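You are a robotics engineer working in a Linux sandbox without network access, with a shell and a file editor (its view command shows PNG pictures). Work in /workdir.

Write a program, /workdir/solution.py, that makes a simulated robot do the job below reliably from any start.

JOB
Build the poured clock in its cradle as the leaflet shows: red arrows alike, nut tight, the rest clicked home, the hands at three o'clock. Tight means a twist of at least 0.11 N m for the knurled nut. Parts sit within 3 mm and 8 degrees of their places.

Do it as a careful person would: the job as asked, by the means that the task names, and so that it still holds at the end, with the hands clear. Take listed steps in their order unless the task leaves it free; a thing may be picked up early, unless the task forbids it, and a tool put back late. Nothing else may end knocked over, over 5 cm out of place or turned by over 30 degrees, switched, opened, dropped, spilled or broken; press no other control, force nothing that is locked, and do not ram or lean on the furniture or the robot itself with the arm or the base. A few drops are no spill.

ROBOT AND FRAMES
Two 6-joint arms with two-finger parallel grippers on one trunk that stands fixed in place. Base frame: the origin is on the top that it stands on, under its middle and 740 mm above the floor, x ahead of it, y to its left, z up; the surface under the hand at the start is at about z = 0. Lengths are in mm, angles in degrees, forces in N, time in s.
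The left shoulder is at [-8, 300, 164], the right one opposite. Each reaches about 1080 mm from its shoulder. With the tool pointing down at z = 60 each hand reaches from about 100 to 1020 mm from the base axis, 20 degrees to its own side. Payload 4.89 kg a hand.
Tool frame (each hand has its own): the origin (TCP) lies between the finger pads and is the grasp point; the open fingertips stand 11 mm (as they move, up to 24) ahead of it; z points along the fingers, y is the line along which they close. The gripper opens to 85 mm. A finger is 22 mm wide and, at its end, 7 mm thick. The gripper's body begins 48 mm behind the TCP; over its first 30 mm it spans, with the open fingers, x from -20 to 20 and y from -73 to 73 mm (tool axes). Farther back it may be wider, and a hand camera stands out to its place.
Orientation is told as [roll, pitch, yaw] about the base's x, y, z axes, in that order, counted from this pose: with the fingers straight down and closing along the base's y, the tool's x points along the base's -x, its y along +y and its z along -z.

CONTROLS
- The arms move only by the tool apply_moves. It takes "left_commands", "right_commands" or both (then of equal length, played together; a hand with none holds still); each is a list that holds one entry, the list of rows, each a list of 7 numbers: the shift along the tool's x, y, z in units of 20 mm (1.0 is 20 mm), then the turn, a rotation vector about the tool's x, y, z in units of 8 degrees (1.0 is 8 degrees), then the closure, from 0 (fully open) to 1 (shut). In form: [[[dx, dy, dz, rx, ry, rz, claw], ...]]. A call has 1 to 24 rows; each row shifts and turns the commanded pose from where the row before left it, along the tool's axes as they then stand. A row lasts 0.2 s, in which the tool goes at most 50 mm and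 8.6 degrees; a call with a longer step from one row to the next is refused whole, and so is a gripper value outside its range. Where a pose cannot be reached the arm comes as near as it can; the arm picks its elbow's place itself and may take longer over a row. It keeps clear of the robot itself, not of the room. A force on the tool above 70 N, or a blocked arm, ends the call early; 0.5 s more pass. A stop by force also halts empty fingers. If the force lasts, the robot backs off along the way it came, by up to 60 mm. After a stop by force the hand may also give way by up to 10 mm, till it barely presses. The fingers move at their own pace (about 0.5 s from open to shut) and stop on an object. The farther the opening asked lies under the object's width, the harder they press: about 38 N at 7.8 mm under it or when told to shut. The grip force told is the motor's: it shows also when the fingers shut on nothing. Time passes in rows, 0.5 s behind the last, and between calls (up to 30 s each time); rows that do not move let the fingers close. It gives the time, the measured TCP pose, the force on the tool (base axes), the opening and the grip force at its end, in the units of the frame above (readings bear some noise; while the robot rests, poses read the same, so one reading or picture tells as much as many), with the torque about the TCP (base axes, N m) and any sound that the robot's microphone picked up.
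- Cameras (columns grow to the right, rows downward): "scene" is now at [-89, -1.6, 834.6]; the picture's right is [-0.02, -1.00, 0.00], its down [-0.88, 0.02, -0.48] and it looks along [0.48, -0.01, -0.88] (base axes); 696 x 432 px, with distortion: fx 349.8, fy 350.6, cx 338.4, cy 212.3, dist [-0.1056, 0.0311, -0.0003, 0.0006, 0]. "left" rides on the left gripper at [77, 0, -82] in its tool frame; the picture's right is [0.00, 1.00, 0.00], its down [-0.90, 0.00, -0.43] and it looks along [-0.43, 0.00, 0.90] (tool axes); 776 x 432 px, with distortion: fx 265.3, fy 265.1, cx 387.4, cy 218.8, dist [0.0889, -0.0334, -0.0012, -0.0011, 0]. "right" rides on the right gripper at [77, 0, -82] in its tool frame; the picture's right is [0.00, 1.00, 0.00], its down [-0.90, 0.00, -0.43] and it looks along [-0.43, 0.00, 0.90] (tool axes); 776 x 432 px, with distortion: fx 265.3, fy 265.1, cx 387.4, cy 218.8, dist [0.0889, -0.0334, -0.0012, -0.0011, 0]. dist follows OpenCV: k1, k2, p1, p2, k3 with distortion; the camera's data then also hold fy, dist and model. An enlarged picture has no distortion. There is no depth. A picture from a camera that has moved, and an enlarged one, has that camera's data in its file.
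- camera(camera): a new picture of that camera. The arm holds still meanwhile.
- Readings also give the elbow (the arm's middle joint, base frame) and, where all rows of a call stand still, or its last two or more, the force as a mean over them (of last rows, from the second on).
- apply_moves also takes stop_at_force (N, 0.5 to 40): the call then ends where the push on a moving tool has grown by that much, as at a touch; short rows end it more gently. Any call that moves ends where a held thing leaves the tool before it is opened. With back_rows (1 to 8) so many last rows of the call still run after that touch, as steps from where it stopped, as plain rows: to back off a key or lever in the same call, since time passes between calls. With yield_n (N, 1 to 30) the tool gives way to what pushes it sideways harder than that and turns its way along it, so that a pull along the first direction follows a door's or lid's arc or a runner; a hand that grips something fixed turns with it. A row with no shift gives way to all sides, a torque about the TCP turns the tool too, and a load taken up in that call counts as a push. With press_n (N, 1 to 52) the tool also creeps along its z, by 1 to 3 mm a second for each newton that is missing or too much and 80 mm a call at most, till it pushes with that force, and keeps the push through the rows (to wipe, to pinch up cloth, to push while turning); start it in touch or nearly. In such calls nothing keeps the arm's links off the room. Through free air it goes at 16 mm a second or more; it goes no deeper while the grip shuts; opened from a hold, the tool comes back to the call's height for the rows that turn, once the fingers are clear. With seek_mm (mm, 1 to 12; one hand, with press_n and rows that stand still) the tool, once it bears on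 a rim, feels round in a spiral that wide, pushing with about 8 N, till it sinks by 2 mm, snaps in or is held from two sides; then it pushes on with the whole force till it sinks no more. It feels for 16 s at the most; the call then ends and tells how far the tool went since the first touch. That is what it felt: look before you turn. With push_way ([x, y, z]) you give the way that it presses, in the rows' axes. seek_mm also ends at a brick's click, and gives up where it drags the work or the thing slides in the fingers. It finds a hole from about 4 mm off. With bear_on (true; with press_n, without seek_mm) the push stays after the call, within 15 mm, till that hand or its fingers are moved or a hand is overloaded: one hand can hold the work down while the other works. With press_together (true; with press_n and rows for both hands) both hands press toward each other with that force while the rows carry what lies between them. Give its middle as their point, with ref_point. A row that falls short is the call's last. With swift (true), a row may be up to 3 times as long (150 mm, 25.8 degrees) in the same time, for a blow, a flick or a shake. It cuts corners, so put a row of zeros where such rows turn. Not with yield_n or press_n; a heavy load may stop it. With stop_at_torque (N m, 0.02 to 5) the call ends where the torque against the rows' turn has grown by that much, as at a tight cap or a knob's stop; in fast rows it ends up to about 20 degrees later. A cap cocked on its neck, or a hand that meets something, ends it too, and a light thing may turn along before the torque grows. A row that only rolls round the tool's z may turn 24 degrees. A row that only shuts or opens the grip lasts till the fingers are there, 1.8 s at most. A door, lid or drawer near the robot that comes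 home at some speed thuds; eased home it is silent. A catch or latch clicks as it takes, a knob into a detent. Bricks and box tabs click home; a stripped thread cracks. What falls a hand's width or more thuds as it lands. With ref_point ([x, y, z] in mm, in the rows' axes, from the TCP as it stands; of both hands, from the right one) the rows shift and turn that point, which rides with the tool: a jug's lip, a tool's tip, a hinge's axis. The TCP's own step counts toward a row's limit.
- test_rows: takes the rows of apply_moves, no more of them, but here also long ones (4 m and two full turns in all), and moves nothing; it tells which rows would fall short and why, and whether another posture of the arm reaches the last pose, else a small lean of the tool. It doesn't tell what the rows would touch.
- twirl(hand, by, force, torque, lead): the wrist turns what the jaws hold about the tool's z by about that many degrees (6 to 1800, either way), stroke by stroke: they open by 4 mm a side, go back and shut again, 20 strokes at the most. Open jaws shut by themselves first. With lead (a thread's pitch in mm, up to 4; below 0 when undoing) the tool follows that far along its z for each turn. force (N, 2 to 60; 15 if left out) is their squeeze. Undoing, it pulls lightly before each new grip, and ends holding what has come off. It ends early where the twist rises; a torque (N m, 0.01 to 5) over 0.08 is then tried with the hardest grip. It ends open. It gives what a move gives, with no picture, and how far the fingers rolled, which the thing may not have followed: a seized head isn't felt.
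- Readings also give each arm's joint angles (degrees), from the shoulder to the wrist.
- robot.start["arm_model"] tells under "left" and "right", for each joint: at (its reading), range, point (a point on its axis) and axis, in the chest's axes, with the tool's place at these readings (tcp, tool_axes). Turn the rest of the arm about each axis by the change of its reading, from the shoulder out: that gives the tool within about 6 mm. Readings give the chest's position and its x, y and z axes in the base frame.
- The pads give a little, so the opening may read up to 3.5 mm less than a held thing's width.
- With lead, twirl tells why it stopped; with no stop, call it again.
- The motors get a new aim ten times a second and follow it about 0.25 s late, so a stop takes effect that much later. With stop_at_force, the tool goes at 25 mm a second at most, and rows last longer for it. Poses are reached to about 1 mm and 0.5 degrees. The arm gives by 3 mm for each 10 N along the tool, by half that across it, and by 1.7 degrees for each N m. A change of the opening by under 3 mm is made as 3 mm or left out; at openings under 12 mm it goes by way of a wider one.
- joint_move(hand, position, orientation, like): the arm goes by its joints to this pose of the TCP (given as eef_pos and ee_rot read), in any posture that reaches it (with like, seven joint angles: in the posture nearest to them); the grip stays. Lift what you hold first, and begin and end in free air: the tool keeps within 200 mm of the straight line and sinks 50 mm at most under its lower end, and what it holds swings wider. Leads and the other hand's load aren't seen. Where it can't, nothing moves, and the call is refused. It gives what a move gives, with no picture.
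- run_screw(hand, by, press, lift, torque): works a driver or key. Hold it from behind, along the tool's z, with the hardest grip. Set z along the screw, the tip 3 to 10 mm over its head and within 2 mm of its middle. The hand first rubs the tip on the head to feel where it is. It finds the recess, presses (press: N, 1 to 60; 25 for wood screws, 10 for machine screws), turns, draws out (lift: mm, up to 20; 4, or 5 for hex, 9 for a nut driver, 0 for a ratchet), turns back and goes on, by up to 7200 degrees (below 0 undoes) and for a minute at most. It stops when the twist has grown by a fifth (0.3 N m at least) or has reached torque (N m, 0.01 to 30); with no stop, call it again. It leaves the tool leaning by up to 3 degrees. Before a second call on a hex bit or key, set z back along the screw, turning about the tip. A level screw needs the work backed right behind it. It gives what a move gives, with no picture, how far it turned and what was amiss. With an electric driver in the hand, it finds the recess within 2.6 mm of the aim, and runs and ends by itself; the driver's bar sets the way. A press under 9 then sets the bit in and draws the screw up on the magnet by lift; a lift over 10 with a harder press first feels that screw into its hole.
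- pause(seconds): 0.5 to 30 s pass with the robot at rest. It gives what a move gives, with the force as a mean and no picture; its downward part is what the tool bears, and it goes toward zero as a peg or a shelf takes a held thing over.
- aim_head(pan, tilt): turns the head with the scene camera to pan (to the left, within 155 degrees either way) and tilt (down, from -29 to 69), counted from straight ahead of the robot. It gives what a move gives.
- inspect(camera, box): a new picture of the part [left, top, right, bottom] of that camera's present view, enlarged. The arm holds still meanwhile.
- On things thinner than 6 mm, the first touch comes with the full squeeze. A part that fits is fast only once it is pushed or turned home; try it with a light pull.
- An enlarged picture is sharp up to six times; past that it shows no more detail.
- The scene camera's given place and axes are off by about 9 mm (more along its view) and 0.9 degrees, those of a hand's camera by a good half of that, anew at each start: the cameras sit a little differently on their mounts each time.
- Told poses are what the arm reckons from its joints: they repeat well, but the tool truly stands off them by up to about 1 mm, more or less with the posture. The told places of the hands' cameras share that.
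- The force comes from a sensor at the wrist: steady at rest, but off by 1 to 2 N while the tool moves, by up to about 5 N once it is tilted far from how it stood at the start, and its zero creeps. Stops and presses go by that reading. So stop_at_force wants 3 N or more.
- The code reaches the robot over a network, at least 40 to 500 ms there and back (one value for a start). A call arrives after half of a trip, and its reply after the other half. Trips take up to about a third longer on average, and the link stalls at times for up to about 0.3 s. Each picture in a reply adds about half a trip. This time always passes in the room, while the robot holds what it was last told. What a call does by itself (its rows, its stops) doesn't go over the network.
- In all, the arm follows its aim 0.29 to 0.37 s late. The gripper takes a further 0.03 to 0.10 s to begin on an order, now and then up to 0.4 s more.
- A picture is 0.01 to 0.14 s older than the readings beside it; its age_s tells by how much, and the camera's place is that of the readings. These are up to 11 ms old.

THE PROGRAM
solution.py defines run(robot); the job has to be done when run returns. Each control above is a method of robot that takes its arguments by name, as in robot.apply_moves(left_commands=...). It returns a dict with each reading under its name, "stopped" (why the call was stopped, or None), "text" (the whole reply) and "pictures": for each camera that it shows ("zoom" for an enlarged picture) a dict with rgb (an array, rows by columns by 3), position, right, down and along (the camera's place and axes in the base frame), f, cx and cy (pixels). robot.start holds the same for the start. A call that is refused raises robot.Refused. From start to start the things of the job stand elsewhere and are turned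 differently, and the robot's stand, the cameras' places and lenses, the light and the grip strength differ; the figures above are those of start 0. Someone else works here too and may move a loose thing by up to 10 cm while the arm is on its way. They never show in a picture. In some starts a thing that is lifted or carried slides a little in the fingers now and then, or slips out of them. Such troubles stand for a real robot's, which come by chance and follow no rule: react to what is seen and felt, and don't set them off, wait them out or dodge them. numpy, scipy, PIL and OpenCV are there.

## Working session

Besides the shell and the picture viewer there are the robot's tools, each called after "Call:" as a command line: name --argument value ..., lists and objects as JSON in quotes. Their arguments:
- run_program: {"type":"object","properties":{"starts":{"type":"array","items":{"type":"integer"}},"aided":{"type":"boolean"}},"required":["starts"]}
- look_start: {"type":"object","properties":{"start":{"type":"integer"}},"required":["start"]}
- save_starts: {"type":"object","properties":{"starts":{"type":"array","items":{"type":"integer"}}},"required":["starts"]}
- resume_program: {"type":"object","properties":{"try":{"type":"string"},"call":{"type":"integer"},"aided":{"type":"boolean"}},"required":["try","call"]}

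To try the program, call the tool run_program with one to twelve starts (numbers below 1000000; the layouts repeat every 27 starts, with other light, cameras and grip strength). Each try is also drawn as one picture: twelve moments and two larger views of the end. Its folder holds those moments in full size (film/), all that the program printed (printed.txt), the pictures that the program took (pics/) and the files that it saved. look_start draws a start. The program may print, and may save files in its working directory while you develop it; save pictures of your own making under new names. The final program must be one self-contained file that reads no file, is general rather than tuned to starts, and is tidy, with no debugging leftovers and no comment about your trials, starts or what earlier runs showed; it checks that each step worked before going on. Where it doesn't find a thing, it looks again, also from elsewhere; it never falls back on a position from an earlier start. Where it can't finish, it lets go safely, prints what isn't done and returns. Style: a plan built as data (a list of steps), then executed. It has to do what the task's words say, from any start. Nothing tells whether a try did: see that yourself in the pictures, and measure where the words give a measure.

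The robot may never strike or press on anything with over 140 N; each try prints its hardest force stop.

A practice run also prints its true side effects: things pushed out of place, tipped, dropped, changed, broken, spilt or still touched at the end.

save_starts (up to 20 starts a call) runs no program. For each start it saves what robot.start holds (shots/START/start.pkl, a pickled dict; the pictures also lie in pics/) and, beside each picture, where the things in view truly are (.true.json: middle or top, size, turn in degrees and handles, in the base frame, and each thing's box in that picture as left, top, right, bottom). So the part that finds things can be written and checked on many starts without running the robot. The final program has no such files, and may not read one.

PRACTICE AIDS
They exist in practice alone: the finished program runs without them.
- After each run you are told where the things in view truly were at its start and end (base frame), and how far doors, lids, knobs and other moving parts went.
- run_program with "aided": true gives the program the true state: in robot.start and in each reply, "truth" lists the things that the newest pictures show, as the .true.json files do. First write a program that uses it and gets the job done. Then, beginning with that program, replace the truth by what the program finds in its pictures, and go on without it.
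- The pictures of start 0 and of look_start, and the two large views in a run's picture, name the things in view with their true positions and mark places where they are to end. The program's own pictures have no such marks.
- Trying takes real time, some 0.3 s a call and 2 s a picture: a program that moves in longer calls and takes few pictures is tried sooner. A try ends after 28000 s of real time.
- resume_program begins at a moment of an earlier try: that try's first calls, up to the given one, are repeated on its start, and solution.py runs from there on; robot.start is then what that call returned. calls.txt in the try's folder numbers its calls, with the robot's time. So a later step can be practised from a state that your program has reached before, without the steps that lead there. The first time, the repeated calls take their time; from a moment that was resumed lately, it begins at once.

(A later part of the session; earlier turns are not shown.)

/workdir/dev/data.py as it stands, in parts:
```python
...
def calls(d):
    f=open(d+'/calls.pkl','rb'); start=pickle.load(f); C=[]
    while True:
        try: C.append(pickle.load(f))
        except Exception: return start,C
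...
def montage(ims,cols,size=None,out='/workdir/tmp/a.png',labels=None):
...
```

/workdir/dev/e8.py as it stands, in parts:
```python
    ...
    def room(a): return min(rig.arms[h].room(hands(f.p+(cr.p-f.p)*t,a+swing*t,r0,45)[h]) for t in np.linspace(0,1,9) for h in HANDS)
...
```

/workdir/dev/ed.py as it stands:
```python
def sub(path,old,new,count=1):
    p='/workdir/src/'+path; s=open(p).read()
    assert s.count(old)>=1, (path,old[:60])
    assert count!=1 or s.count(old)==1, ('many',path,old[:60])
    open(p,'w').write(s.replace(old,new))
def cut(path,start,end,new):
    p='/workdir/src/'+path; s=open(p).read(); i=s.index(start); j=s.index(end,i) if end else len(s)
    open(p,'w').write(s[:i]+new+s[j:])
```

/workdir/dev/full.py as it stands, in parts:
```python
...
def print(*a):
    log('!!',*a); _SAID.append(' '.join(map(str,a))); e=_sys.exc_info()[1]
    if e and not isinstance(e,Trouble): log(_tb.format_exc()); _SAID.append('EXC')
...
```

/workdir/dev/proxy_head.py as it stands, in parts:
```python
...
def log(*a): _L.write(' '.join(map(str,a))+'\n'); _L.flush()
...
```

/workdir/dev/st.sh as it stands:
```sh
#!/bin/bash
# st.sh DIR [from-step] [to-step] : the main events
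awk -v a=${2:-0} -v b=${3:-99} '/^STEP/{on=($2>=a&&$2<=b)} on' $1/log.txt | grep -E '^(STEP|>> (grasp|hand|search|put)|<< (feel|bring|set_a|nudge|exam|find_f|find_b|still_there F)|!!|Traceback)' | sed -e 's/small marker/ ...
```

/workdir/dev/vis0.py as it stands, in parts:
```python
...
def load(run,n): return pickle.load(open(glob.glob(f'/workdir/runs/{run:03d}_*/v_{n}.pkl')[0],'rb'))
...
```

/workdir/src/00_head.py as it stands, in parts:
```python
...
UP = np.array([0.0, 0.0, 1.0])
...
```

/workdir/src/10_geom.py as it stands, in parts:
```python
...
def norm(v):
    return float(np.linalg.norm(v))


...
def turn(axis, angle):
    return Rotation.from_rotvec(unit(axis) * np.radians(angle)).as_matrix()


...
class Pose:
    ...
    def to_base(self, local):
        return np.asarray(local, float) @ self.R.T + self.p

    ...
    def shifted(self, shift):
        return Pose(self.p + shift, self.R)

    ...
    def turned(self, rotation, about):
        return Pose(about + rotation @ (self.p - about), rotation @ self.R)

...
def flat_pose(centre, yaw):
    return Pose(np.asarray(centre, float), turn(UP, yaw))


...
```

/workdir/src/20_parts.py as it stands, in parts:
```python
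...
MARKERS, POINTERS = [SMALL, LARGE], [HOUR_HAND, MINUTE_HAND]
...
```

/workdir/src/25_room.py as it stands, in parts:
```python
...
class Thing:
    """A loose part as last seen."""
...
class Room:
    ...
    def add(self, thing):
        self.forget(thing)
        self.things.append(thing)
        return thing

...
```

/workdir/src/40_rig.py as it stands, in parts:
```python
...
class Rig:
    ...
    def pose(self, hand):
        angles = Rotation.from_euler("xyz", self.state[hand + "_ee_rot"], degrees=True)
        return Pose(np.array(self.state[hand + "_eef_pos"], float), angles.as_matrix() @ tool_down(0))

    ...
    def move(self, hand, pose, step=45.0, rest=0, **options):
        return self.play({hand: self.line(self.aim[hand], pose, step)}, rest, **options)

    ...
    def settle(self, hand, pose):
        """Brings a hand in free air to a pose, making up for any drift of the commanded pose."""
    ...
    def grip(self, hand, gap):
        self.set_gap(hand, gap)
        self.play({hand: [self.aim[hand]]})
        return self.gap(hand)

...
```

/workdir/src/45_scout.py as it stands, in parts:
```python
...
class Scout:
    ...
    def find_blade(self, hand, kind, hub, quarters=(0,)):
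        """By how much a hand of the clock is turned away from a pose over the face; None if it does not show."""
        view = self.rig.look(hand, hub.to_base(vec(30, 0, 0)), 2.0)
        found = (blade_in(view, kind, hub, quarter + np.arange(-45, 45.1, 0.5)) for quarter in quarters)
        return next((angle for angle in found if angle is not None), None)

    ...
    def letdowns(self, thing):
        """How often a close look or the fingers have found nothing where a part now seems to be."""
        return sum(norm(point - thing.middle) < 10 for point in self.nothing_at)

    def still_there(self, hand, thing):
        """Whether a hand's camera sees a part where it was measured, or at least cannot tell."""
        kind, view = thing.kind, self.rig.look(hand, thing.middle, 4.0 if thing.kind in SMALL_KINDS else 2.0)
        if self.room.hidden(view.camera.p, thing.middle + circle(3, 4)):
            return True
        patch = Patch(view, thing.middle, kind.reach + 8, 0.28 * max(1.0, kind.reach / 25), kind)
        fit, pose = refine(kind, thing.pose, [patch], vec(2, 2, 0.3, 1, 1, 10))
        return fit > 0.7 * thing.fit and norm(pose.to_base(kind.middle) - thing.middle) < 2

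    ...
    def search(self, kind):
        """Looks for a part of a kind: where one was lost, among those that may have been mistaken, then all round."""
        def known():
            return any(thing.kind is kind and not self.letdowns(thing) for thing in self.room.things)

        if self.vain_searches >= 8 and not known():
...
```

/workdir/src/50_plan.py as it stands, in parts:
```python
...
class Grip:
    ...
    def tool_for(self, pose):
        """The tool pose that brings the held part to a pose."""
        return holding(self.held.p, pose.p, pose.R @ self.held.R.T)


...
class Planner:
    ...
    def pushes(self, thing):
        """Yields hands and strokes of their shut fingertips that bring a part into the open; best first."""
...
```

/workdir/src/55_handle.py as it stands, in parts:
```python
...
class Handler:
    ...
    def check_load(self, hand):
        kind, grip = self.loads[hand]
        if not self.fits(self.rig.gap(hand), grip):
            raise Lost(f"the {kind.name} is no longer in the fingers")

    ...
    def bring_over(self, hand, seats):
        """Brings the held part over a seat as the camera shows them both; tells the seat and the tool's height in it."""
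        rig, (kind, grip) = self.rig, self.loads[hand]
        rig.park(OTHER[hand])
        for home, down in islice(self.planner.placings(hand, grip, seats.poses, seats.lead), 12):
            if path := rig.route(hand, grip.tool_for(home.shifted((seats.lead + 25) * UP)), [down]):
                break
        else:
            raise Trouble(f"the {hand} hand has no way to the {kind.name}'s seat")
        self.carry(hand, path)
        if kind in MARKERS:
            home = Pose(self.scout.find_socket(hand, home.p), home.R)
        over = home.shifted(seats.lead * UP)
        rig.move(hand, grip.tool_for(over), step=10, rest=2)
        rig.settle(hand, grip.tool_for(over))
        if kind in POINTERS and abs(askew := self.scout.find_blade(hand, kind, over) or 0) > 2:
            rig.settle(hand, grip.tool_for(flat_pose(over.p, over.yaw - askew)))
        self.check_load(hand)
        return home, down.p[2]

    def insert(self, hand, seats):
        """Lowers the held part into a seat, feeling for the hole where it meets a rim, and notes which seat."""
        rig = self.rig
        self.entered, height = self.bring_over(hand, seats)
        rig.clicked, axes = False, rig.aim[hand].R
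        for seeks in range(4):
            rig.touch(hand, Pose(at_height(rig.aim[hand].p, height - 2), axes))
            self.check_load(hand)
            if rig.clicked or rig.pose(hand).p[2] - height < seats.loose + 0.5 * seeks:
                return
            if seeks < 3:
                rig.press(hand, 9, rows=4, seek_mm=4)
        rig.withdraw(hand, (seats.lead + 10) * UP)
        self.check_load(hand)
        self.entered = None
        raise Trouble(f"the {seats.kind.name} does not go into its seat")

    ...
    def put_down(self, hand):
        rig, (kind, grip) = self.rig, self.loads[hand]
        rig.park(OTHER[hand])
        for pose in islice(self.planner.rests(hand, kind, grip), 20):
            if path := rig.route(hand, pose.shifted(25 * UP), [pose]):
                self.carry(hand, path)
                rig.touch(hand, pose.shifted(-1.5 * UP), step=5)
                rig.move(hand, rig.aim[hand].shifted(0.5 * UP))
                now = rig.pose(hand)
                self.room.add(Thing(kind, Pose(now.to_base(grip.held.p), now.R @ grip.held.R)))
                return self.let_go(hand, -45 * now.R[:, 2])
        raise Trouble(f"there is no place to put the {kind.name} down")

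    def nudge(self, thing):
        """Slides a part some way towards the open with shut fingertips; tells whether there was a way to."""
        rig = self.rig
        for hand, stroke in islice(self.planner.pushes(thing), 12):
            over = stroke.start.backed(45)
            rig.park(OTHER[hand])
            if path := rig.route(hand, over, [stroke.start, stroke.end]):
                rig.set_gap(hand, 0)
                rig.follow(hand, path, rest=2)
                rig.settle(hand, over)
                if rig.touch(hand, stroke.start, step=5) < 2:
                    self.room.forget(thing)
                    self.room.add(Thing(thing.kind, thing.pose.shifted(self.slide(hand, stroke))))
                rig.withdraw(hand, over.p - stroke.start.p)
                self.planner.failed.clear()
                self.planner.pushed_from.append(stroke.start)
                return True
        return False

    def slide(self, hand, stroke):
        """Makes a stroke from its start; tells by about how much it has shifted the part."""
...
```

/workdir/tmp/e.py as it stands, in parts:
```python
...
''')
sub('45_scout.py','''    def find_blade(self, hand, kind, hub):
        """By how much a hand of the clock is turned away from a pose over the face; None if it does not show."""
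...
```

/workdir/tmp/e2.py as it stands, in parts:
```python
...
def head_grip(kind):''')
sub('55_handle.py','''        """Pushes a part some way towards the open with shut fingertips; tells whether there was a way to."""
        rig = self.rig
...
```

View /workdir/tmp/a.png

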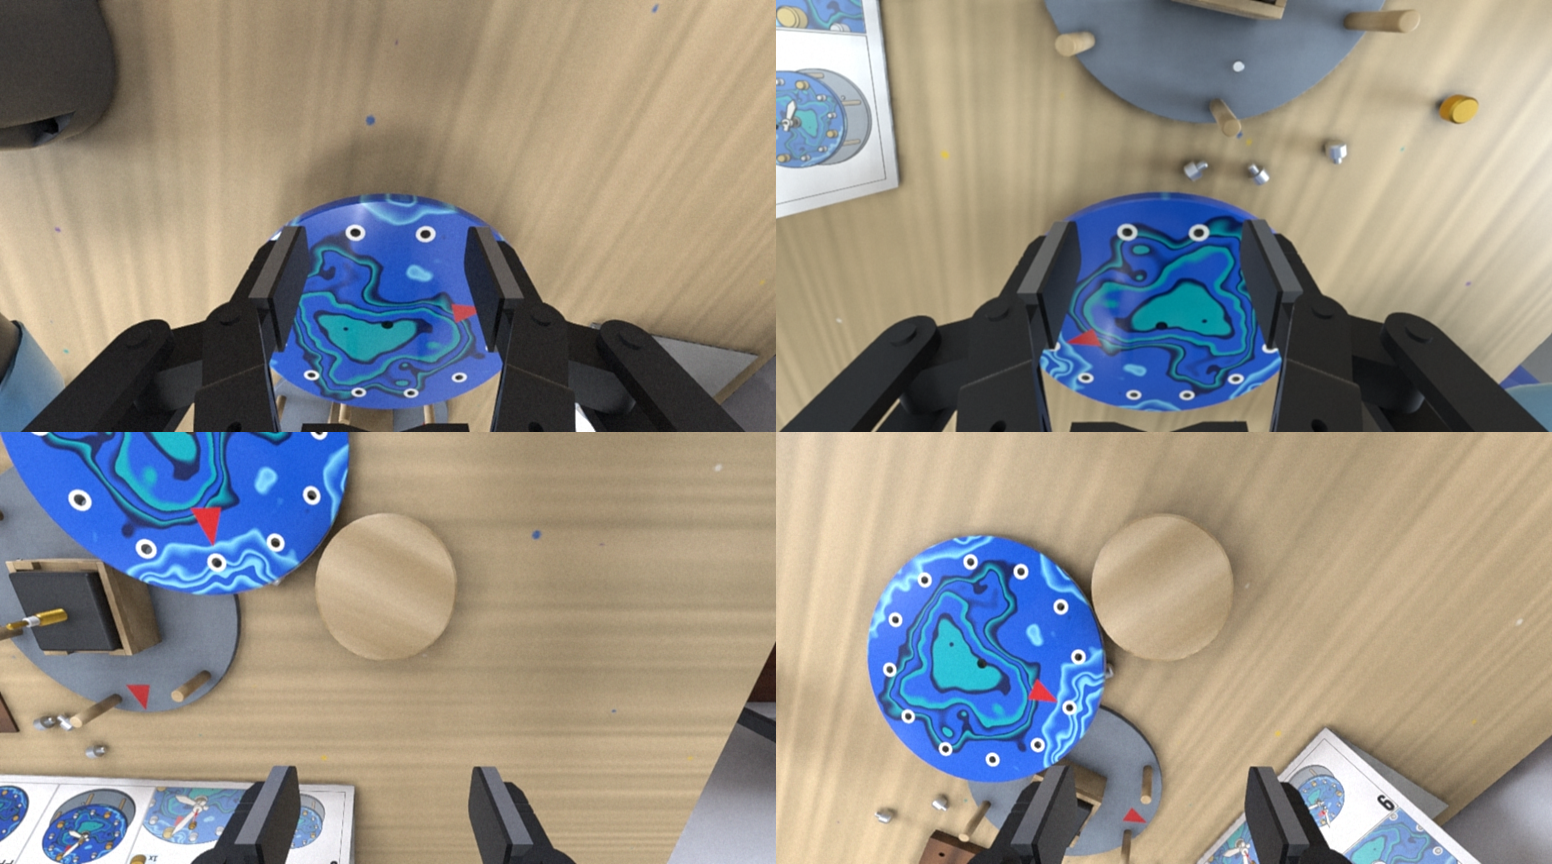

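```bash
cd /workdir && echo 163; awk '/^STEP 22/{on=1} on' runs/053_start163/log.txt | grep -v test_ | sed -n '16,42p' | cut -c1-230 | sed "s/'push_way': \[[^]]*\]//"; echo 161; dev/st.sh runs/053_start161 23 24 | sed -n '11,40p'; grep -n "!!\|ID . cap" runs/053_start161/log.txt | head
```

```text
163
1170 inspe t= {'camera': 'right'} 
<< still_there True 1s
>> grasp right minute hand [459.3 -91.7 15.2] t1 b-88 fit0.83 w16.0 gap25 skew0.0 lean0 held[0.0 -0.0 25.5] at[458.5 -65.7 37.4]
1171 apply t=2732.7 {'stop_at_force': 4.0} R9 p[458.1 -66.1 37.4] r[-0.1 0.0 91.9] F[1.9 -0.7 1.2] g24.4/0 
1172 apply t=2734.1  R1 p[458.1 -66.0 37.6] r[-0.1 0.0 91.9] F[2.0 -0.5 1.1] g16.0/38 
1173 apply t=2736.1 {'stop_at_force': 12} R5 p[458.4 -65.7 62.1] r[-0.1 0.0 91.9] F[1.4 -0.5 0.4] g16.0/38 
>> bring_over 
1175 apply t=2742.0  R21 p[359.5 109.5 157.1] r[-0.2 -0.1 -179.4] F[1.3 -1.0 0.7] g16.0/38 
1176 apply t=2744.0  R5 p[359.5 109.3 132.1] r[0.0 -0.1 -179.2] F[1.6 -0.5 1.1] g16.0/38 
1177 apply t=2745.6  R3 p[360.6 109.3 131.3] r[0.0 -0.6 -179.8] F[1.1 -0.7 0.9] g16.0/38 
>> find_blade 
1178 inspe t= {'camera': 'right'} 
<< find_blade -1.5 1s
<< bring_over [360.1 109.4 89.0] 12s
1179 apply t=2747.9 {'stop_at_force': 4.0} R7 p[360.4 109.1 125.9] r[0.0 -0.6 -179.7] F[1.1 -1.0 1.7] g16.0/38 stopped in row 4 (right hand): the force on the tool changed by as much as was asked; the commanded pose now lies on th
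1180 apply t=2765.6 {'press_n': 9, , 'seek_mm': 4} R4 p[360.0 109.0 123.3] r[-0.2 -0.1 -179.7] F[1.8 -0.8 8.4] g15.6/38 the right tool went since the f
1181 apply t=2766.8 {'stop_at_force': 4.0} R4 p[360.2 109.0 123.3] r[-0.2 -0.2 -179.7] F[1.2 -0.8 1.4] g15.6/38 stopped in row 2 (right hand): the force on the tool changed by as much as was asked; the commanded pose now lies on t
1182 apply t=2773.4 {'press_n': 9, , 'seek_mm': 4} R4 p[357.3 110.6 113.0] r[0.0 0.0 -179.7] F[1.8 -1.3 7.8] g15.6/38 the right tool went since the first
1183 apply t=2774.6 {'stop_at_force': 4.0} R1 p[357.3 110.5 112.9] r[0.0 0.0 -179.7] F[1.2 -0.4 4.1] g15.6/37 
1184 apply t=2777.2 {'press_n': 14, } R8 p[357.6 110.2 111.3] r[-0.1 -0.3 -179.7] F[-0.4 -3.0 12.5] g15.6/38 heard: snap
1185 apply t=2779.2 {'press_n': 3, } R5 p[357.7 110.2 111.4] r[-0.1 -0.4 -179.7] F[1.0 -0.9 4.2] g15.6/37 
1186 apply t=2780.6  R1 p[357.7 110.3 110.3] r[-0.1 -0.4 -179.7] F[1.4 -0.4 1.5] g24.8/0 
1187 apply t=2782.4  R4 p[357.5 110.9 145.4] r[-0.1 -0.4 -179.7] F[1.1 -0.6 0.5] g24.8/0 
1189 apply t=2790.3  R24 p[440.9 -639.8 420.1] r[0.2 -0.2 0.1] F[1.5 -0.8 0.6] g24.8/0 
1190 apply t=2795.6  R17 p[-125.1 -819.9 549.2] r[0.0 -0.2 0.1] F[1.7 -0.4 0.7] g24.8/0 
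1192 apply t=2801.8  L24 p[426.8 417.6 341.8] r[0.6 -0.2 29.4] F[-1.4 -0.4 -0.7] g16.0/0 
1193 apply t=2804.6  L9 p[378.0 153.6 254.8] r[0.2 -0.5 70.2] F[-1.0 -1.7 -1.1] g16.0/0 
161
>> search cap
ex cap [65.6 20.6 5.4] t0 b-3 fit0.91 14s
<< set_aside False 6s
<< nudge False 60s
>> search cap
ex cap [65.5 20.4 5.4] t0 b-8 fit0.92 14s
<< set_aside False 5s
<< nudge True 82s
>> search cap
ex cap [84.9 -21.8 5.5] t0 b-5 fit0.90 17s
>> grasp right cap [84.9 -21.8 5.5] t0 b-5 fit0.90 w12.0 gap21 skew0.0 lean24 held[8.2 -0.0 25.8] at[86.4 -24.4 27.4]
>> put_down right
<< set_aside True 82s
>> search cap
ex cap [161.5 -31.5 5.5] t0 b5 fit0.90 15s
>> grasp right cap [161.5 -31.5 5.5] t0 b5 fit0.90 w12.0 gap21 skew0.0 lean0 held[-0.0 0.0 25.7] at[161.5 -31.5 26.2]
Traceback (most recent call last):
148:ID 1 cap 0.92 [66.4 20.2 5.0] tilt0 4.0s
476:!! put the washer on the shaft: the fingers did not get hold of the washer
1222:!! click small marker 7 of 8 home: a part slipped out of the fingers
1366:!! click small marker 8 of 8 home: a part slipped out of the fingers
1666:ID 1 cap 0.92 [64.1 20.3 5.0] tilt0 0.9s
1888:ID 2 cap 0.82 [65.6 20.6 5.3] tilt0 1.4s
2235:ID 2 cap 0.91 [65.6 20.6 5.4] tilt0 1.2s
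2576:ID 2 cap 0.92 [65.5 20.4 5.4] tilt0 1.3s
2647:ID 2 cap 0.90 [84.9 -21.8 5.5] tilt0 2.7s
2683:ID 2 cap 0.90 [161.5 -31.5 5.5] tilt0 1.3s
```

```bash
cd /workdir && cat > tmp/s1.py <<'EOF'
import glob,re
for step in (21,22):
    out=[]
    for d in sorted(glob.glob('/workdir/runs/04[458]_*')+glob.glob('/workdir/runs/05[13]_*')):
        t=open(d+'/log.txt').read()
        m=re.search(rf'STEP {step} .*?(?=STEP {step+1}|\Z)',t,re.S)
        if not m: continue
        s=m[0]; b=re.findall(r'<< find_blade (\S+)',s)
        if len(b)>=2: out.append(f"{s.count('seek_mm')}:{b[0]}>{b[-1]}")
    print(step,' '.join(out))
EOF
python3 tmp/s1.py; awk '/^STEP 23/{on=1} on' runs/053_start161/log.txt | grep "test_" | grep -v "every row" | cut -d' ' -f4- | sed 's/[0-9.]\+/N/g' | cut -c1-170 | sort | uniq -c | sort -rn | head -5; awk '/^STEP 23/{on=1} on' runs/053_start161/log.txt | head -12 | cut -c1-150; grep -m1 -A3 "seek_mm" <(awk '/^STEP 22/{on=1} on' runs/053_start163/log.txt) | grep -o "the right tool went.*"
```

```text
21 0:0.25>1.0 0:-0.25>0.5 1:0.75>1.25 1:0.25>1.25 1:0.75>-0.5 1:-0.5>-0.75 1:-0.25>-0.75 1:-2.0>-2.0 1:0.25>-0.5 0:-0.75>-0.75 1:0.25>-0.25 1:0.0>-0.5 0:0.0>-1.0 1:0.5>0.0 1:0.25>0.25 0:0.25>0.0 0:0.75>0.25 0:12.75>1.0 1:0.5>0.5 1:-0.75>-1.0 0:6.25>0.25 0:0.25>1.5 1:0.0>-2.0 1:0.0>-0.75 0:-1.75>-0.5 0:0.5>2.0 1:0.5>0.25 1:0.5>-0.25 1:-0.25>-1.25 0:0.25>2.0 0:0.5>0.25 1:-0.25>2.0 1:0.0>-1.25 1:-1.5>-1.0 0:-1.75>-0.25 0:0.5>0.25 1:-0.75>1.5 0:-0.125>0.25 0:-0.5>1.25 0:2.5>-1.0 0:1.0>0.25 0:1.0>1.0 0:0.25>2.5 1:-0.75>0.5 1:-0.5>-1.75 1:0.25>0.25 0:0.0>0.25 0:0.25>1.0 0:0.25>1.0 1:-0.5>0.5 0:-0.25>0.25 1:-10.25>-1.0
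22 1:-0.9>-0.25 1:-0.5>-0.25 1:1.0>-0.5 0:0.25>-0.25 0:-1.0>1.5 1:0.75>-2.0 1:0.25>1.0 1:-0.25>0.5 1:0.8333333333333334>-1.0 0:-0.75>1.5 1:-0.5>0.25 0:-0.5833333333333334>-1.75 0:1.5>1.0 1:-0.5>-2.0 0:-0.75>-0.75 1:0.25>-1.5 0:0.3>0.0 1:-0.75>0.5 0:-0.75>-0.5 0:0.25>1.25 1:-1.5>-1.75 1:0.0>-0.5 1:-1.25>3.5 1:-0.25>-2.0 0:0.0>0.0 0:0.0>-1.0 1:1.2>1.0 1:-0.25>-0.25 0:-0.125>0.125 0:-1.25>-1.5 1:-0.125>3.0 1:-0.25>-0.75 0:0.25>1.25 1:1.0>4.75 0:-0.75>0.25 1:-0.25>-2.5 0:-0.25>-0.25 0:0.625>-1.0833333333333333 0:0.25>-0.25 1:0.25>-0.25 0:1.25>2.25 0:-0.25>-0.25 1:-1.0>-1.0 1:-0.75>0.25 0:-0.5>0.0 0:-2.0>0.25 1:-0.5>0.0 0:3.25>4.0 2:-1.5>-9.25 1:-1.5>-0.5 1:-1.25>-1.0
     48  right hand would fall short: row N, N (row N: the arm would meet the robot's body; short by N mm and N degrees; another posture of the arm reaches the last pose)
     35  left hand would fall short: row N (row N: the arm would meet the robot's body; short by N mm and N degrees; another posture of the arm reaches the last pose)
     29  left hand would fall short: row N, N (row N: the arm would meet the robot's body; short by N mm and N degrees; another posture of the arm reaches the last pose)
     24  right hand would fall short: row N (row N: the arm would meet the robot's body; short by N mm and N degrees; another posture of the arm reaches the last pose)
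STEP 23 1122 click the cap on real3897 cpu353
>> examine cap [66.4 20.2 5.0] t0 b-3 fit0.92
1123 test_ t=  every row is in reach
1124 apply t=2498.9  L21 p[149.6 -28.5 67.5] r[0.4 39.7 -60.2] F[0.1 -0.9 1.2] g23.6/0 
1125 inspe t= {'camera': 'left'} 
1126 apply t=2501.2  L5 p[63.0 -77.8 67.4] r[0.4 39.7 -60.2] F[-0.0 -0.8 2.2] g23.6/0 
1127 inspe t= {'camera': 'left'} 
ID 2 [66.4 20.2 5.0] 1.3s
1128 inspe t= {'camera': 'left'} 
<< examine None 12s
>> search cap
>> examine other kit's cap [406.6 -406.0 6.1] t0 b0 fit0.89
the right tool went since the first touch: [-0.5, -0.2, -2.3]
the right tool went since the first touch: [-2.8, 1.7, -10.6]|stopped in row 4 (right hand): it sank and bears again, or is held from two sides; the commanded pose is now the measured one
```

```bash
cd /workdir && cat > tmp/e3.py <<'EOF'
from ed import *
sub('55_handle.py','islice(self.planner.pushes(thing), 12)','islice(self.planner.pushes(thing), 40)')
sub('55_handle.py','''                self.room.add(Thing(kind, Pose(now.to_base(grip.held.p), now.R @ grip.held.R)))
''','''                self.scout.expect(Thing(kind, Pose(now.to_base(grip.held.p), now.R @ grip.held.R)))
''')
sub('55_handle.py','''                    self.room.add(Thing(thing.kind, thing.pose.shifted(self.slide(hand, stroke))))
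''','''                    self.scout.expect(Thing(thing.kind, thing.pose.shifted(self.slide(hand, stroke))))
''')
sub('45_scout.py','''    def still_there(self''','''    def expect(self, thing):
        """Notes where a part has just been put, whatever was missed there before."""
        self.room.add(thing)
        self.nothing_at = [point for point in self.nothing_at if norm(point - thing.middle) > 25]

    def still_there(self''')
sub('45_scout.py','''            return any(thing.kind is kind and not self.letdowns(thing) for thing in self.room.things)
''','''            return any(thing.kind is kind and self.letdowns(thing) <= 2 * (thing.fit > 0.75) for thing in self.room.things)
''')
sub('55_handle.py','''        if kind in POINTERS and abs(askew := self.scout.find_blade(hand, kind, over) or 0) > 2:
            rig.settle(hand, grip.tool_for(flat_pose(over.p, over.yaw - askew)))
        self.check_load(hand)
        return home, down.p[2]
''','''        if askew := self.blade_askew(hand, over):
            rig.settle(hand, grip.tool_for(flat_pose(over.p, over.yaw - askew)))
        self.check_load(hand)
        return home, down.p[2]

    def blade_askew(self, hand, hub):
        """By how much the held part is seen to be turned away from a pose, if it is a hand of the clock and it matters."""
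        kind, _ = self.loads[hand]
        askew = kind in POINTERS and self.scout.find_blade(hand, kind, hub) or 0
        return askew * (abs(askew) > 2)
''')
sub('55_handle.py','''            if rig.clicked or rig.pose(hand).p[2] - height < seats.loose + 0.5 * seeks:
                return
''','''            above = rig.pose(hand).p[2] - height
            if rig.clicked or above < seats.loose + 0.5 * seeks:
                if seeks and not rig.clicked and (askew := self.blade_askew(hand, self.entered.shifted(max(above, 0) * UP))):
                    rig.move(hand, rig.aim[hand].turned(turn(UP, -askew), self.entered.p).shifted(UP), rest=2)
                return
''')
EOF
dev/py ../tmp/e3.py; grep -n "def blade_in" -A22 src/34_find.py; ls runs/053_start166/*.pkl; cat dev/proxy_head.py | head -60
```

```text
runs/053_start166/calls.pkl
runs/053_start166/cp_0.pkl
runs/053_start166/cp_140.pkl
runs/053_start166/cp_234.pkl
runs/053_start166/cp_274.pkl
runs/053_start166/ident.pkl
class _Cap(BaseException): pass
import pickle as _pk, time as _time, traceback as _tb
_L=open('log.txt','w')
def log(*a): _L.write(' '.join(map(str,a))+'\n'); _L.flush()
def _r(x): return '['+' '.join(f'{v:.1f}' for v in x)+']'
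class Proxy:
    def __init__(s,robot):
        s._r=robot; s.Refused=robot.Refused; s.start=robot.start; s.n=0; s.cap=1e18; s._f=open('calls.pkl','wb'); s.truth=robot.start.get('truth'); s.t0=_time.time()
        s.known={(t['name'],tuple(t['centre'])):t for t in s.truth or []}
        _pk.dump(robot.start,s._f)
    def __getattr__(s,name):
        def f(**kw):
            if _time.time()>s.cap: raise _Cap('step cap')
            s.n+=1
            try: o=getattr(s._r,name)(**kw)
            except s.Refused as e:
                log(s.n,name,'REFUSED',e); _pk.dump((s.n,name,kw,('refused',str(e))),s._f); s._f.flush(); raise
            lite=dict(o); lite['pictures']={k:{a:b for a,b in p.items() if a!='rgb'} for k,p in o.get('pictures',{}).items()}
            _pk.dump((s.n,name,kw,lite),s._f); s._f.flush()
            if o.get('truth'): s.truth=o['truth']; s.known.update({(t['name'],tuple(t['centre'])):t for t in s.truth})
            hands=[h for h in ('left','right') if h+'_commands' in kw or kw.get('hand')==h] or (['left','right'] if name=='pause' else [])
            opt={k:v for k,v in kw.items() if not k.endswith('_commands') and k!='box'}
            t=f"{s.n} {name[:5]} t={o.get('time_s','')} {opt or ''}"
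            if 'time_s' in o:
                for h in hands:
                    t+=f" {h[0].upper()}{len(kw[h+'_commands'][0]) if h+'_commands' in kw else ''} p{_r(o[h+'_eef_pos'])} r{_r(o[h+'_ee_rot'])} F{_r(o.get(h+'_mean force',o[h+'_force']))} g{o[h+'_finger_gap']}/{o[h+'_finger_force']:.0f}"
            known=('time_s','left_','right_','chest ','head pan','right joints allow','left joints allow','truth')
            extra=[l for l in o['text'].split('\n') if not l.startswith(known)] if name not in('inspect','camera') else []
            log(t,'|'.join(extra)[:400])
            return o
        return f
```

```bash
cd /workdir && cat > tmp/face_replay.py <<'EOF'
import pickle
def run(robot):
    f=open('/workdir/runs/053_start166/calls.pkl','rb'); pickle.load(f)
    while True:
        c=pickle.load(f)
        if c[0]==297: break
    K=KK
    kw={k:[v[0][:K]+v[0][-2:]] for k,v in c[2].items()}
    o=robot.apply_moves(**kw)
    print(K,[o[k] for k in ('left_eef_pos','left_mean force','right_eef_pos','right_mean force')],o.get('heard'))
    robot.inspect(camera='scene',box=[130,110,400,280])
    robot.camera(camera='left')
EOF
sed 's/KK/17/' tmp/face_replay.py > solution.py
```

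```text
(no output)
```

Call:
resume_program --try "053_start166" --call 296

```text
start 166: the program ran to its end; ended at 592 s after 3 calls; force stops 0; side effects: none; picture: runs/054_start166/film.png
truly, at the start (base frame, mm): clock movement middle [82.0, 80.0, 28.0], turned 33.0 degrees; poured clock face middle [345.0, 291.0, 65.0], turned -64.0 degrees; dial washer middle [408.0, -221.0, 12.0], turned -93.0 degrees; knurled nut middle [461.0, -285.0, 4.0], turned 50.0 degrees; large hour marker middle [344.0, 124.0, 17.0], turned -63.0 degrees; large hour marker middle [216.0, -267.0, 8.0], turned -130.0 degrees; large hour marker middle [291.0, -279.0, 12.0], turned 176.0 degrees; large hour marker middle [565.0, -225.0, 8.0], turned 6.0 degrees; small hour marker middle [510.0, -5.0, 7.0], turned 102.0 degrees; small hour marker middle [294.0, 192.0, 7.0], turned -38.0 degrees; small hour marker middle [252.0, -34.0, 7.0], turned -24.0 degrees; small hour marker middle [338.0, 197.0, 7.0], turned -132.0 degrees; small hour marker middle [386.0, -56.0, 7.0], turned 93.0 degrees; small hour marker middle [475.0, -23.0, 7.0], turned 129.0 degrees; small hour marker middle [476.0, -44.0, 7.0], turned 109.0 degrees; short hour hand middle [410.0, -130.0, 15.0], turned -90.0 degrees
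truly, at the end (base frame, mm): clock movement middle [361.0, 59.0, 72.0], turned 90.0 degrees; poured clock face middle [245.0, 166.0, 38.0], turned -83.0 degrees; dial washer middle [408.0, -221.0, 12.0], turned -93.0 degrees; knurled nut middle [461.0, -285.0, 4.0], turned 50.0 degrees; large hour marker middle [176.0, 125.0, 7.0], turned 3.0 degrees; large hour marker middle [216.0, -267.0, 8.0], turned -130.0 degrees; large hour marker middle [291.0, -279.0, 12.0], turned 176.0 degrees; large hour marker middle [565.0, -225.0, 8.0], turned 6.0 degrees; small hour marker middle [510.0, -5.0, 7.0], turned 102.0 degrees; small hour marker middle [252.0, -34.0, 7.0], turned -24.0 degrees; small hour marker middle [338.0, 197.0, 7.0], turned -132.0 degrees; small hour marker middle [201.0, -83.0, 7.0], turned -89.0 degrees; small hour marker middle [475.0, -23.0, 7.0], turned 129.0 degrees; small hour marker middle [476.0, -44.0, 7.0], turned 109.0 degrees; short hour hand middle [410.0, -130.0, 15.0], turned -90.0 degrees; long minute hand middle [454.0, -161.0, 14.0], turned 177.0 degrees
17 [[380.2, 157.9, 125.5], [-0.86, 0.2, -0.32], [339.2, -38.4, 126.5], [0.44, 0.3, 0.27]] None
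```

```bash
cd /workdir && cat > solution.py <<'EOF'
import pickle
def run(robot):
    f=open('/workdir/runs/053_start166/calls.pkl','rb'); pickle.load(f)
    while True:
        c=pickle.load(f)
        if c[0]==297: break
    for a,b in ((0,3),(3,5),(5,7),(7,9),(9,11),(11,14),(14,17)):
        kw={k:[v[0][a:b]+v[0][-2:]] for k,v in c[2].items()}
        o=robot.apply_moves(**kw)
        print(b,o['time_s'],[o[k] for k in ('left_mean force','left_wrist_torque','right_mean force')],o.get('heard'))
        robot.camera(camera='left')
EOF
```

```text
(no output)
```

Call:
resume_program --try "053_start166" --call 296

```text
start 166: the program ran to its end; ended at 601 s after 14 calls; force stops 0; side effects: clock dial is still touched; picture: runs/055_start166/film.png
truly, at the start (base frame, mm): clock movement middle [82.0, 80.0, 28.0], turned 33.0 degrees; poured clock face middle [345.0, 291.0, 65.0], turned -64.0 degrees; dial washer middle [408.0, -221.0, 12.0], turned -93.0 degrees; knurled nut middle [461.0, -285.0, 4.0], turned 50.0 degrees; large hour marker middle [344.0, 124.0, 17.0], turned -63.0 degrees; large hour marker middle [216.0, -267.0, 8.0], turned -130.0 degrees; large hour marker middle [291.0, -279.0, 12.0], turned 176.0 degrees; large hour marker middle [565.0, -225.0, 8.0], turned 6.0 degrees; small hour marker middle [510.0, -5.0, 7.0], turned 102.0 degrees; small hour marker middle [294.0, 192.0, 7.0], turned -38.0 degrees; small hour marker middle [252.0, -34.0, 7.0], turned -24.0 degrees; small hour marker middle [338.0, 197.0, 7.0], turned -132.0 degrees; small hour marker middle [386.0, -56.0, 7.0], turned 93.0 degrees; small hour marker middle [475.0, -23.0, 7.0], turned 129.0 degrees; small hour marker middle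 [476.0, -44.0, 7.0], turned 109.0 degrees; short hour hand middle [410.0, -130.0, 15.0], turned -90.0 degrees
truly, at the end (base frame, mm): poured clock face middle [360.0, 60.0, 107.0], turned -90.0 degrees; dial washer middle [408.0, -221.0, 12.0], turned -93.0 degrees; knurled nut middle [461.0, -285.0, 4.0], turned 50.0 degrees; large hour marker middle [180.0, 120.0, 8.0], turned -3.0 degrees; large hour marker middle [216.0, -267.0, 8.0], turned -130.0 degrees; large hour marker middle [291.0, -279.0, 12.0], turned 176.0 degrees; large hour marker middle [565.0, -225.0, 8.0], turned 6.0 degrees; small hour marker middle [510.0, -5.0, 7.0], turned 102.0 degrees; small hour marker middle [294.0, 192.0, 7.0], turned -38.0 degrees; small hour marker middle [252.0, -34.0, 7.0], turned -24.0 degrees; small hour marker middle [243.0, 166.0, 7.0], turned 119.0 degrees; small hour marker middle [338.0, 197.0, 7.0], turned -132.0 degrees; small hour marker middle [201.0, -83.0, 7.0], turned -89.0 degrees; small hour marker middle [475.0, -23.0, 7.0], turned 129.0 degrees; small hour marker middle [476.0, -44.0, 7.0], turned 109.0 degrees; short hour hand middle [410.0, -130.0, 15.0], turned -90.0 degrees
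3 588.9 [[-2.67, 19.08, -1.52], [0.19, -0.03, -0.04], [2.68, -18.79, -0.63]] None
5 590.8 [[-2.05, 18.87, -1.35], [0.13, -0.08, -0.02], [2.19, -18.25, -0.68]] None
7 592.6 [[-0.89, 19.15, -1.24], [0.12, -0.08, 0.0], [0.96, -18.53, -0.68]] None
9 594.8 [[-1.46, 19.2, -1.25], [0.32, -0.08, -0.23], [1.43, -18.68, -0.39]] None
11 596.7 [[0.29, 18.48, -1.27], [0.2, -0.13, -0.55], [0.32, -17.69, 1.17]] None
14 598.7 [[1.58, 17.29, -0.84], [0.14, -0.13, -0.5], [-1.24, -16.5, 0.89]] None
17 600.8 [[3.05, 17.73, -0.79], [0.19, -0.17, -0.54], [-2.84, -17.56, -0.32]] None
```

```bash
cd /workdir && cat > tmp/d2.py <<'EOF'
from data import *
fs=sorted(glob.glob('/workdir/runs/055_start166/pics/*left.png')); print([os.path.basename(f) for f in fs])
montage([cv2.imread(f)[150:432,130:650,::-1] for f in fs[-7:-1]],3)
EOF
dev/py ../tmp/d2.py
```

```text
['343_left.png', '345_left.png', '347_left.png', '349_left.png', '351_left.png', '353_left.png', '355_left.png']
```

View /workdir/tmp/a.png

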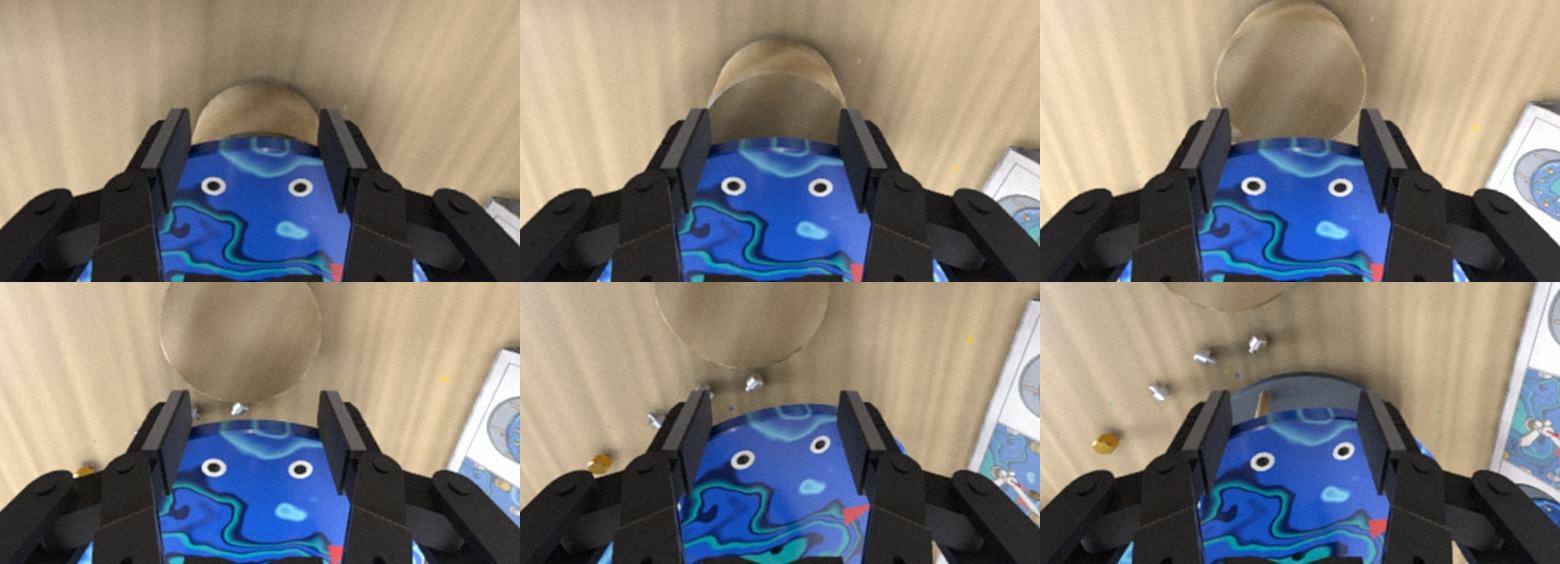

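```bash
cd /workdir && cat > solution.py <<'EOF'
import pickle
def run(robot):
    f=open('/workdir/runs/053_start166/calls.pkl','rb'); pickle.load(f)
    while True:
        c=pickle.load(f)
        if c[0]==297: break
    for a,b in ((0,1),(1,3),(3,7),(7,8),(8,9),(9,10),(10,11)):
        kw={k:[v[0][a:b]+v[0][-2:]] for k,v in c[2].items()}
        o=robot.apply_moves(**kw)
        p=robot.camera(camera='right')
        print(b,*[o[k] for k in ('left_eef_pos','left_ee_rot','left_mean force','left_wrist_torque','right_eef_pos','right_ee_rot','right_mean force','right_wrist_torque')],[{k:v for k,v in t.items() if k in('centre','size')} for t in p['truth'] if 'face' in t['name']])
EOF
```

```text
(no output)
```

Call:
resume_program --try "053_start166" --call 296 --aided true

```text
start 166: the program ran to its end; ended at 600 s after 14 calls; force stops 0; side effects: clock dial is still touched; picture: runs/056_start166/film.png
truly, at the start (base frame, mm): clock movement middle [82.0, 80.0, 28.0], turned 33.0 degrees; poured clock face middle [345.0, 291.0, 65.0], turned -64.0 degrees; dial washer middle [408.0, -221.0, 12.0], turned -93.0 degrees; knurled nut middle [461.0, -285.0, 4.0], turned 50.0 degrees; large hour marker middle [344.0, 124.0, 17.0], turned -63.0 degrees; large hour marker middle [216.0, -267.0, 8.0], turned -130.0 degrees; large hour marker middle [291.0, -279.0, 12.0], turned 176.0 degrees; large hour marker middle [565.0, -225.0, 8.0], turned 6.0 degrees; small hour marker middle [510.0, -5.0, 7.0], turned 102.0 degrees; small hour marker middle [294.0, 192.0, 7.0], turned -38.0 degrees; small hour marker middle [252.0, -34.0, 7.0], turned -24.0 degrees; small hour marker middle [338.0, 197.0, 7.0], turned -132.0 degrees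; small hour marker middle [386.0, -56.0, 7.0], turned 93.0 degrees; small hour marker middle [475.0, -23.0, 7.0], turned 129.0 degrees; small hour marker middle [476.0, -44.0, 7.0], turned 109.0 degrees; short hour hand middle [410.0, -130.0, 15.0], turned -90.0 degrees
truly, at the end (base frame, mm): clock movement middle [360.0, 60.0, 72.0], turned 91.0 degrees; poured clock face middle [353.0, 141.0, 112.0], turned -81.0 degrees; dial washer middle [408.0, -221.0, 12.0], turned -93.0 degrees; knurled nut middle [461.0, -285.0, 4.0], turned 50.0 degrees; large hour marker middle [180.0, 120.0, 8.0], turned -3.0 degrees; large hour marker middle [216.0, -267.0, 8.0], turned -130.0 degrees; large hour marker middle [291.0, -279.0, 12.0], turned 176.0 degrees; large hour marker middle [565.0, -225.0, 8.0], turned 6.0 degrees; small hour marker middle [510.0, -5.0, 7.0], turned 102.0 degrees; small hour marker middle [252.0, -34.0, 7.0], turned -24.0 degrees; small hour marker middle [201.0, -83.0, 7.0], turned -89.0 degrees; small hour marker middle [475.0, -23.0, 7.0], turned 129.0 degrees; small hour marker middle [476.0, -44.0, 7.0], turned 109.0 degrees; short hour hand middle [410.0, -130.0, 15.0], turned -90.0 degrees; long minute hand middle [454.0, -161.0, 14.0], turned 177.0 degrees; drying block middle [345.0, 291.0, 30.0], turned -114.0 degrees
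1 [326.9, 380.2, 89.5] [-0.3, 1.0, -79.4] [-3.29, 18.91, -1.07] [0.12, 0.04, 0.03] [365.4, 173.3, 88.2] [0.2, 0.9, 100.6] [3.4, -18.59, -0.56] [-0.21, 0.0, 0.1] [{'centre': [346.0, 277.0, 77.0], 'size': [200.0, 200.0, 9.0]}]
3 [333.5, 353.5, 89.9] [-0.1, 0.9, -82.3] [-2.7, 18.83, -0.97] [0.18, -0.11, 0.02] [361.8, 144.8, 88.8] [0.0, 0.8, 97.8] [2.53, -18.38, -0.77] [-0.24, 0.1, 0.05] [{'centre': [348.0, 249.0, 78.0], 'size': [200.0, 200.0, 9.0]}]
7 [347.4, 300.8, 125.6] [-0.2, 1.0, -87.9] [-1.2, 19.18, -1.27] [0.11, -0.08, -0.05] [354.7, 90.3, 124.4] [-0.1, 1.0, 92.2] [1.27, -18.58, -0.79] [-0.25, 0.1, 0.01] [{'centre': [351.0, 195.0, 113.0], 'size': [200.0, 200.0, 9.0]}]
8 [350.6, 286.9, 125.7] [-0.2, 0.9, -89.3] [-0.38, 18.88, -1.45] [0.16, -0.06, 0.02] [352.8, 76.3, 124.6] [0.0, 1.0, 90.7] [0.36, -18.54, -0.71] [-0.16, 0.05, 0.06] [{'centre': [352.0, 182.0, 113.0], 'size': [200.0, 200.0, 9.0]}]
9 [354.1, 273.5, 125.8] [-0.3, 1.1, -90.6] [-0.69, 18.56, -1.29] [0.16, -0.12, -0.03] [351.8, 63.1, 124.8] [0.1, 1.2, 89.5] [0.48, -17.75, -0.63] [-0.19, 0.06, 0.0] [{'centre': [353.0, 168.0, 114.0], 'size': [200.0, 200.0, 9.0]}]
10 [357.6, 259.9, 125.6] [-0.4, 1.1, -92.0] [0.67, 19.07, -1.54] [0.17, -0.07, -0.03] [349.8, 49.5, 124.6] [0.2, 1.1, 88.0] [-0.56, -18.76, -0.54] [-0.2, 0.07, 0.03] [{'centre': [354.0, 155.0, 113.0], 'size': [200.0, 200.0, 9.0]}]
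11 [360.9, 246.3, 125.5] [0.2, 1.0, -93.9] [1.38, 20.54, -1.23] [0.21, -0.07, -0.3] [348.0, 35.7, 124.9] [0.0, 1.1, 87.5] [-1.36, -20.03, -0.25] [-0.27, 0.11, 0.5] [{'centre': [353.0, 141.0, 112.0], 'size': [200.0, 200.0, 9.0]}]
```

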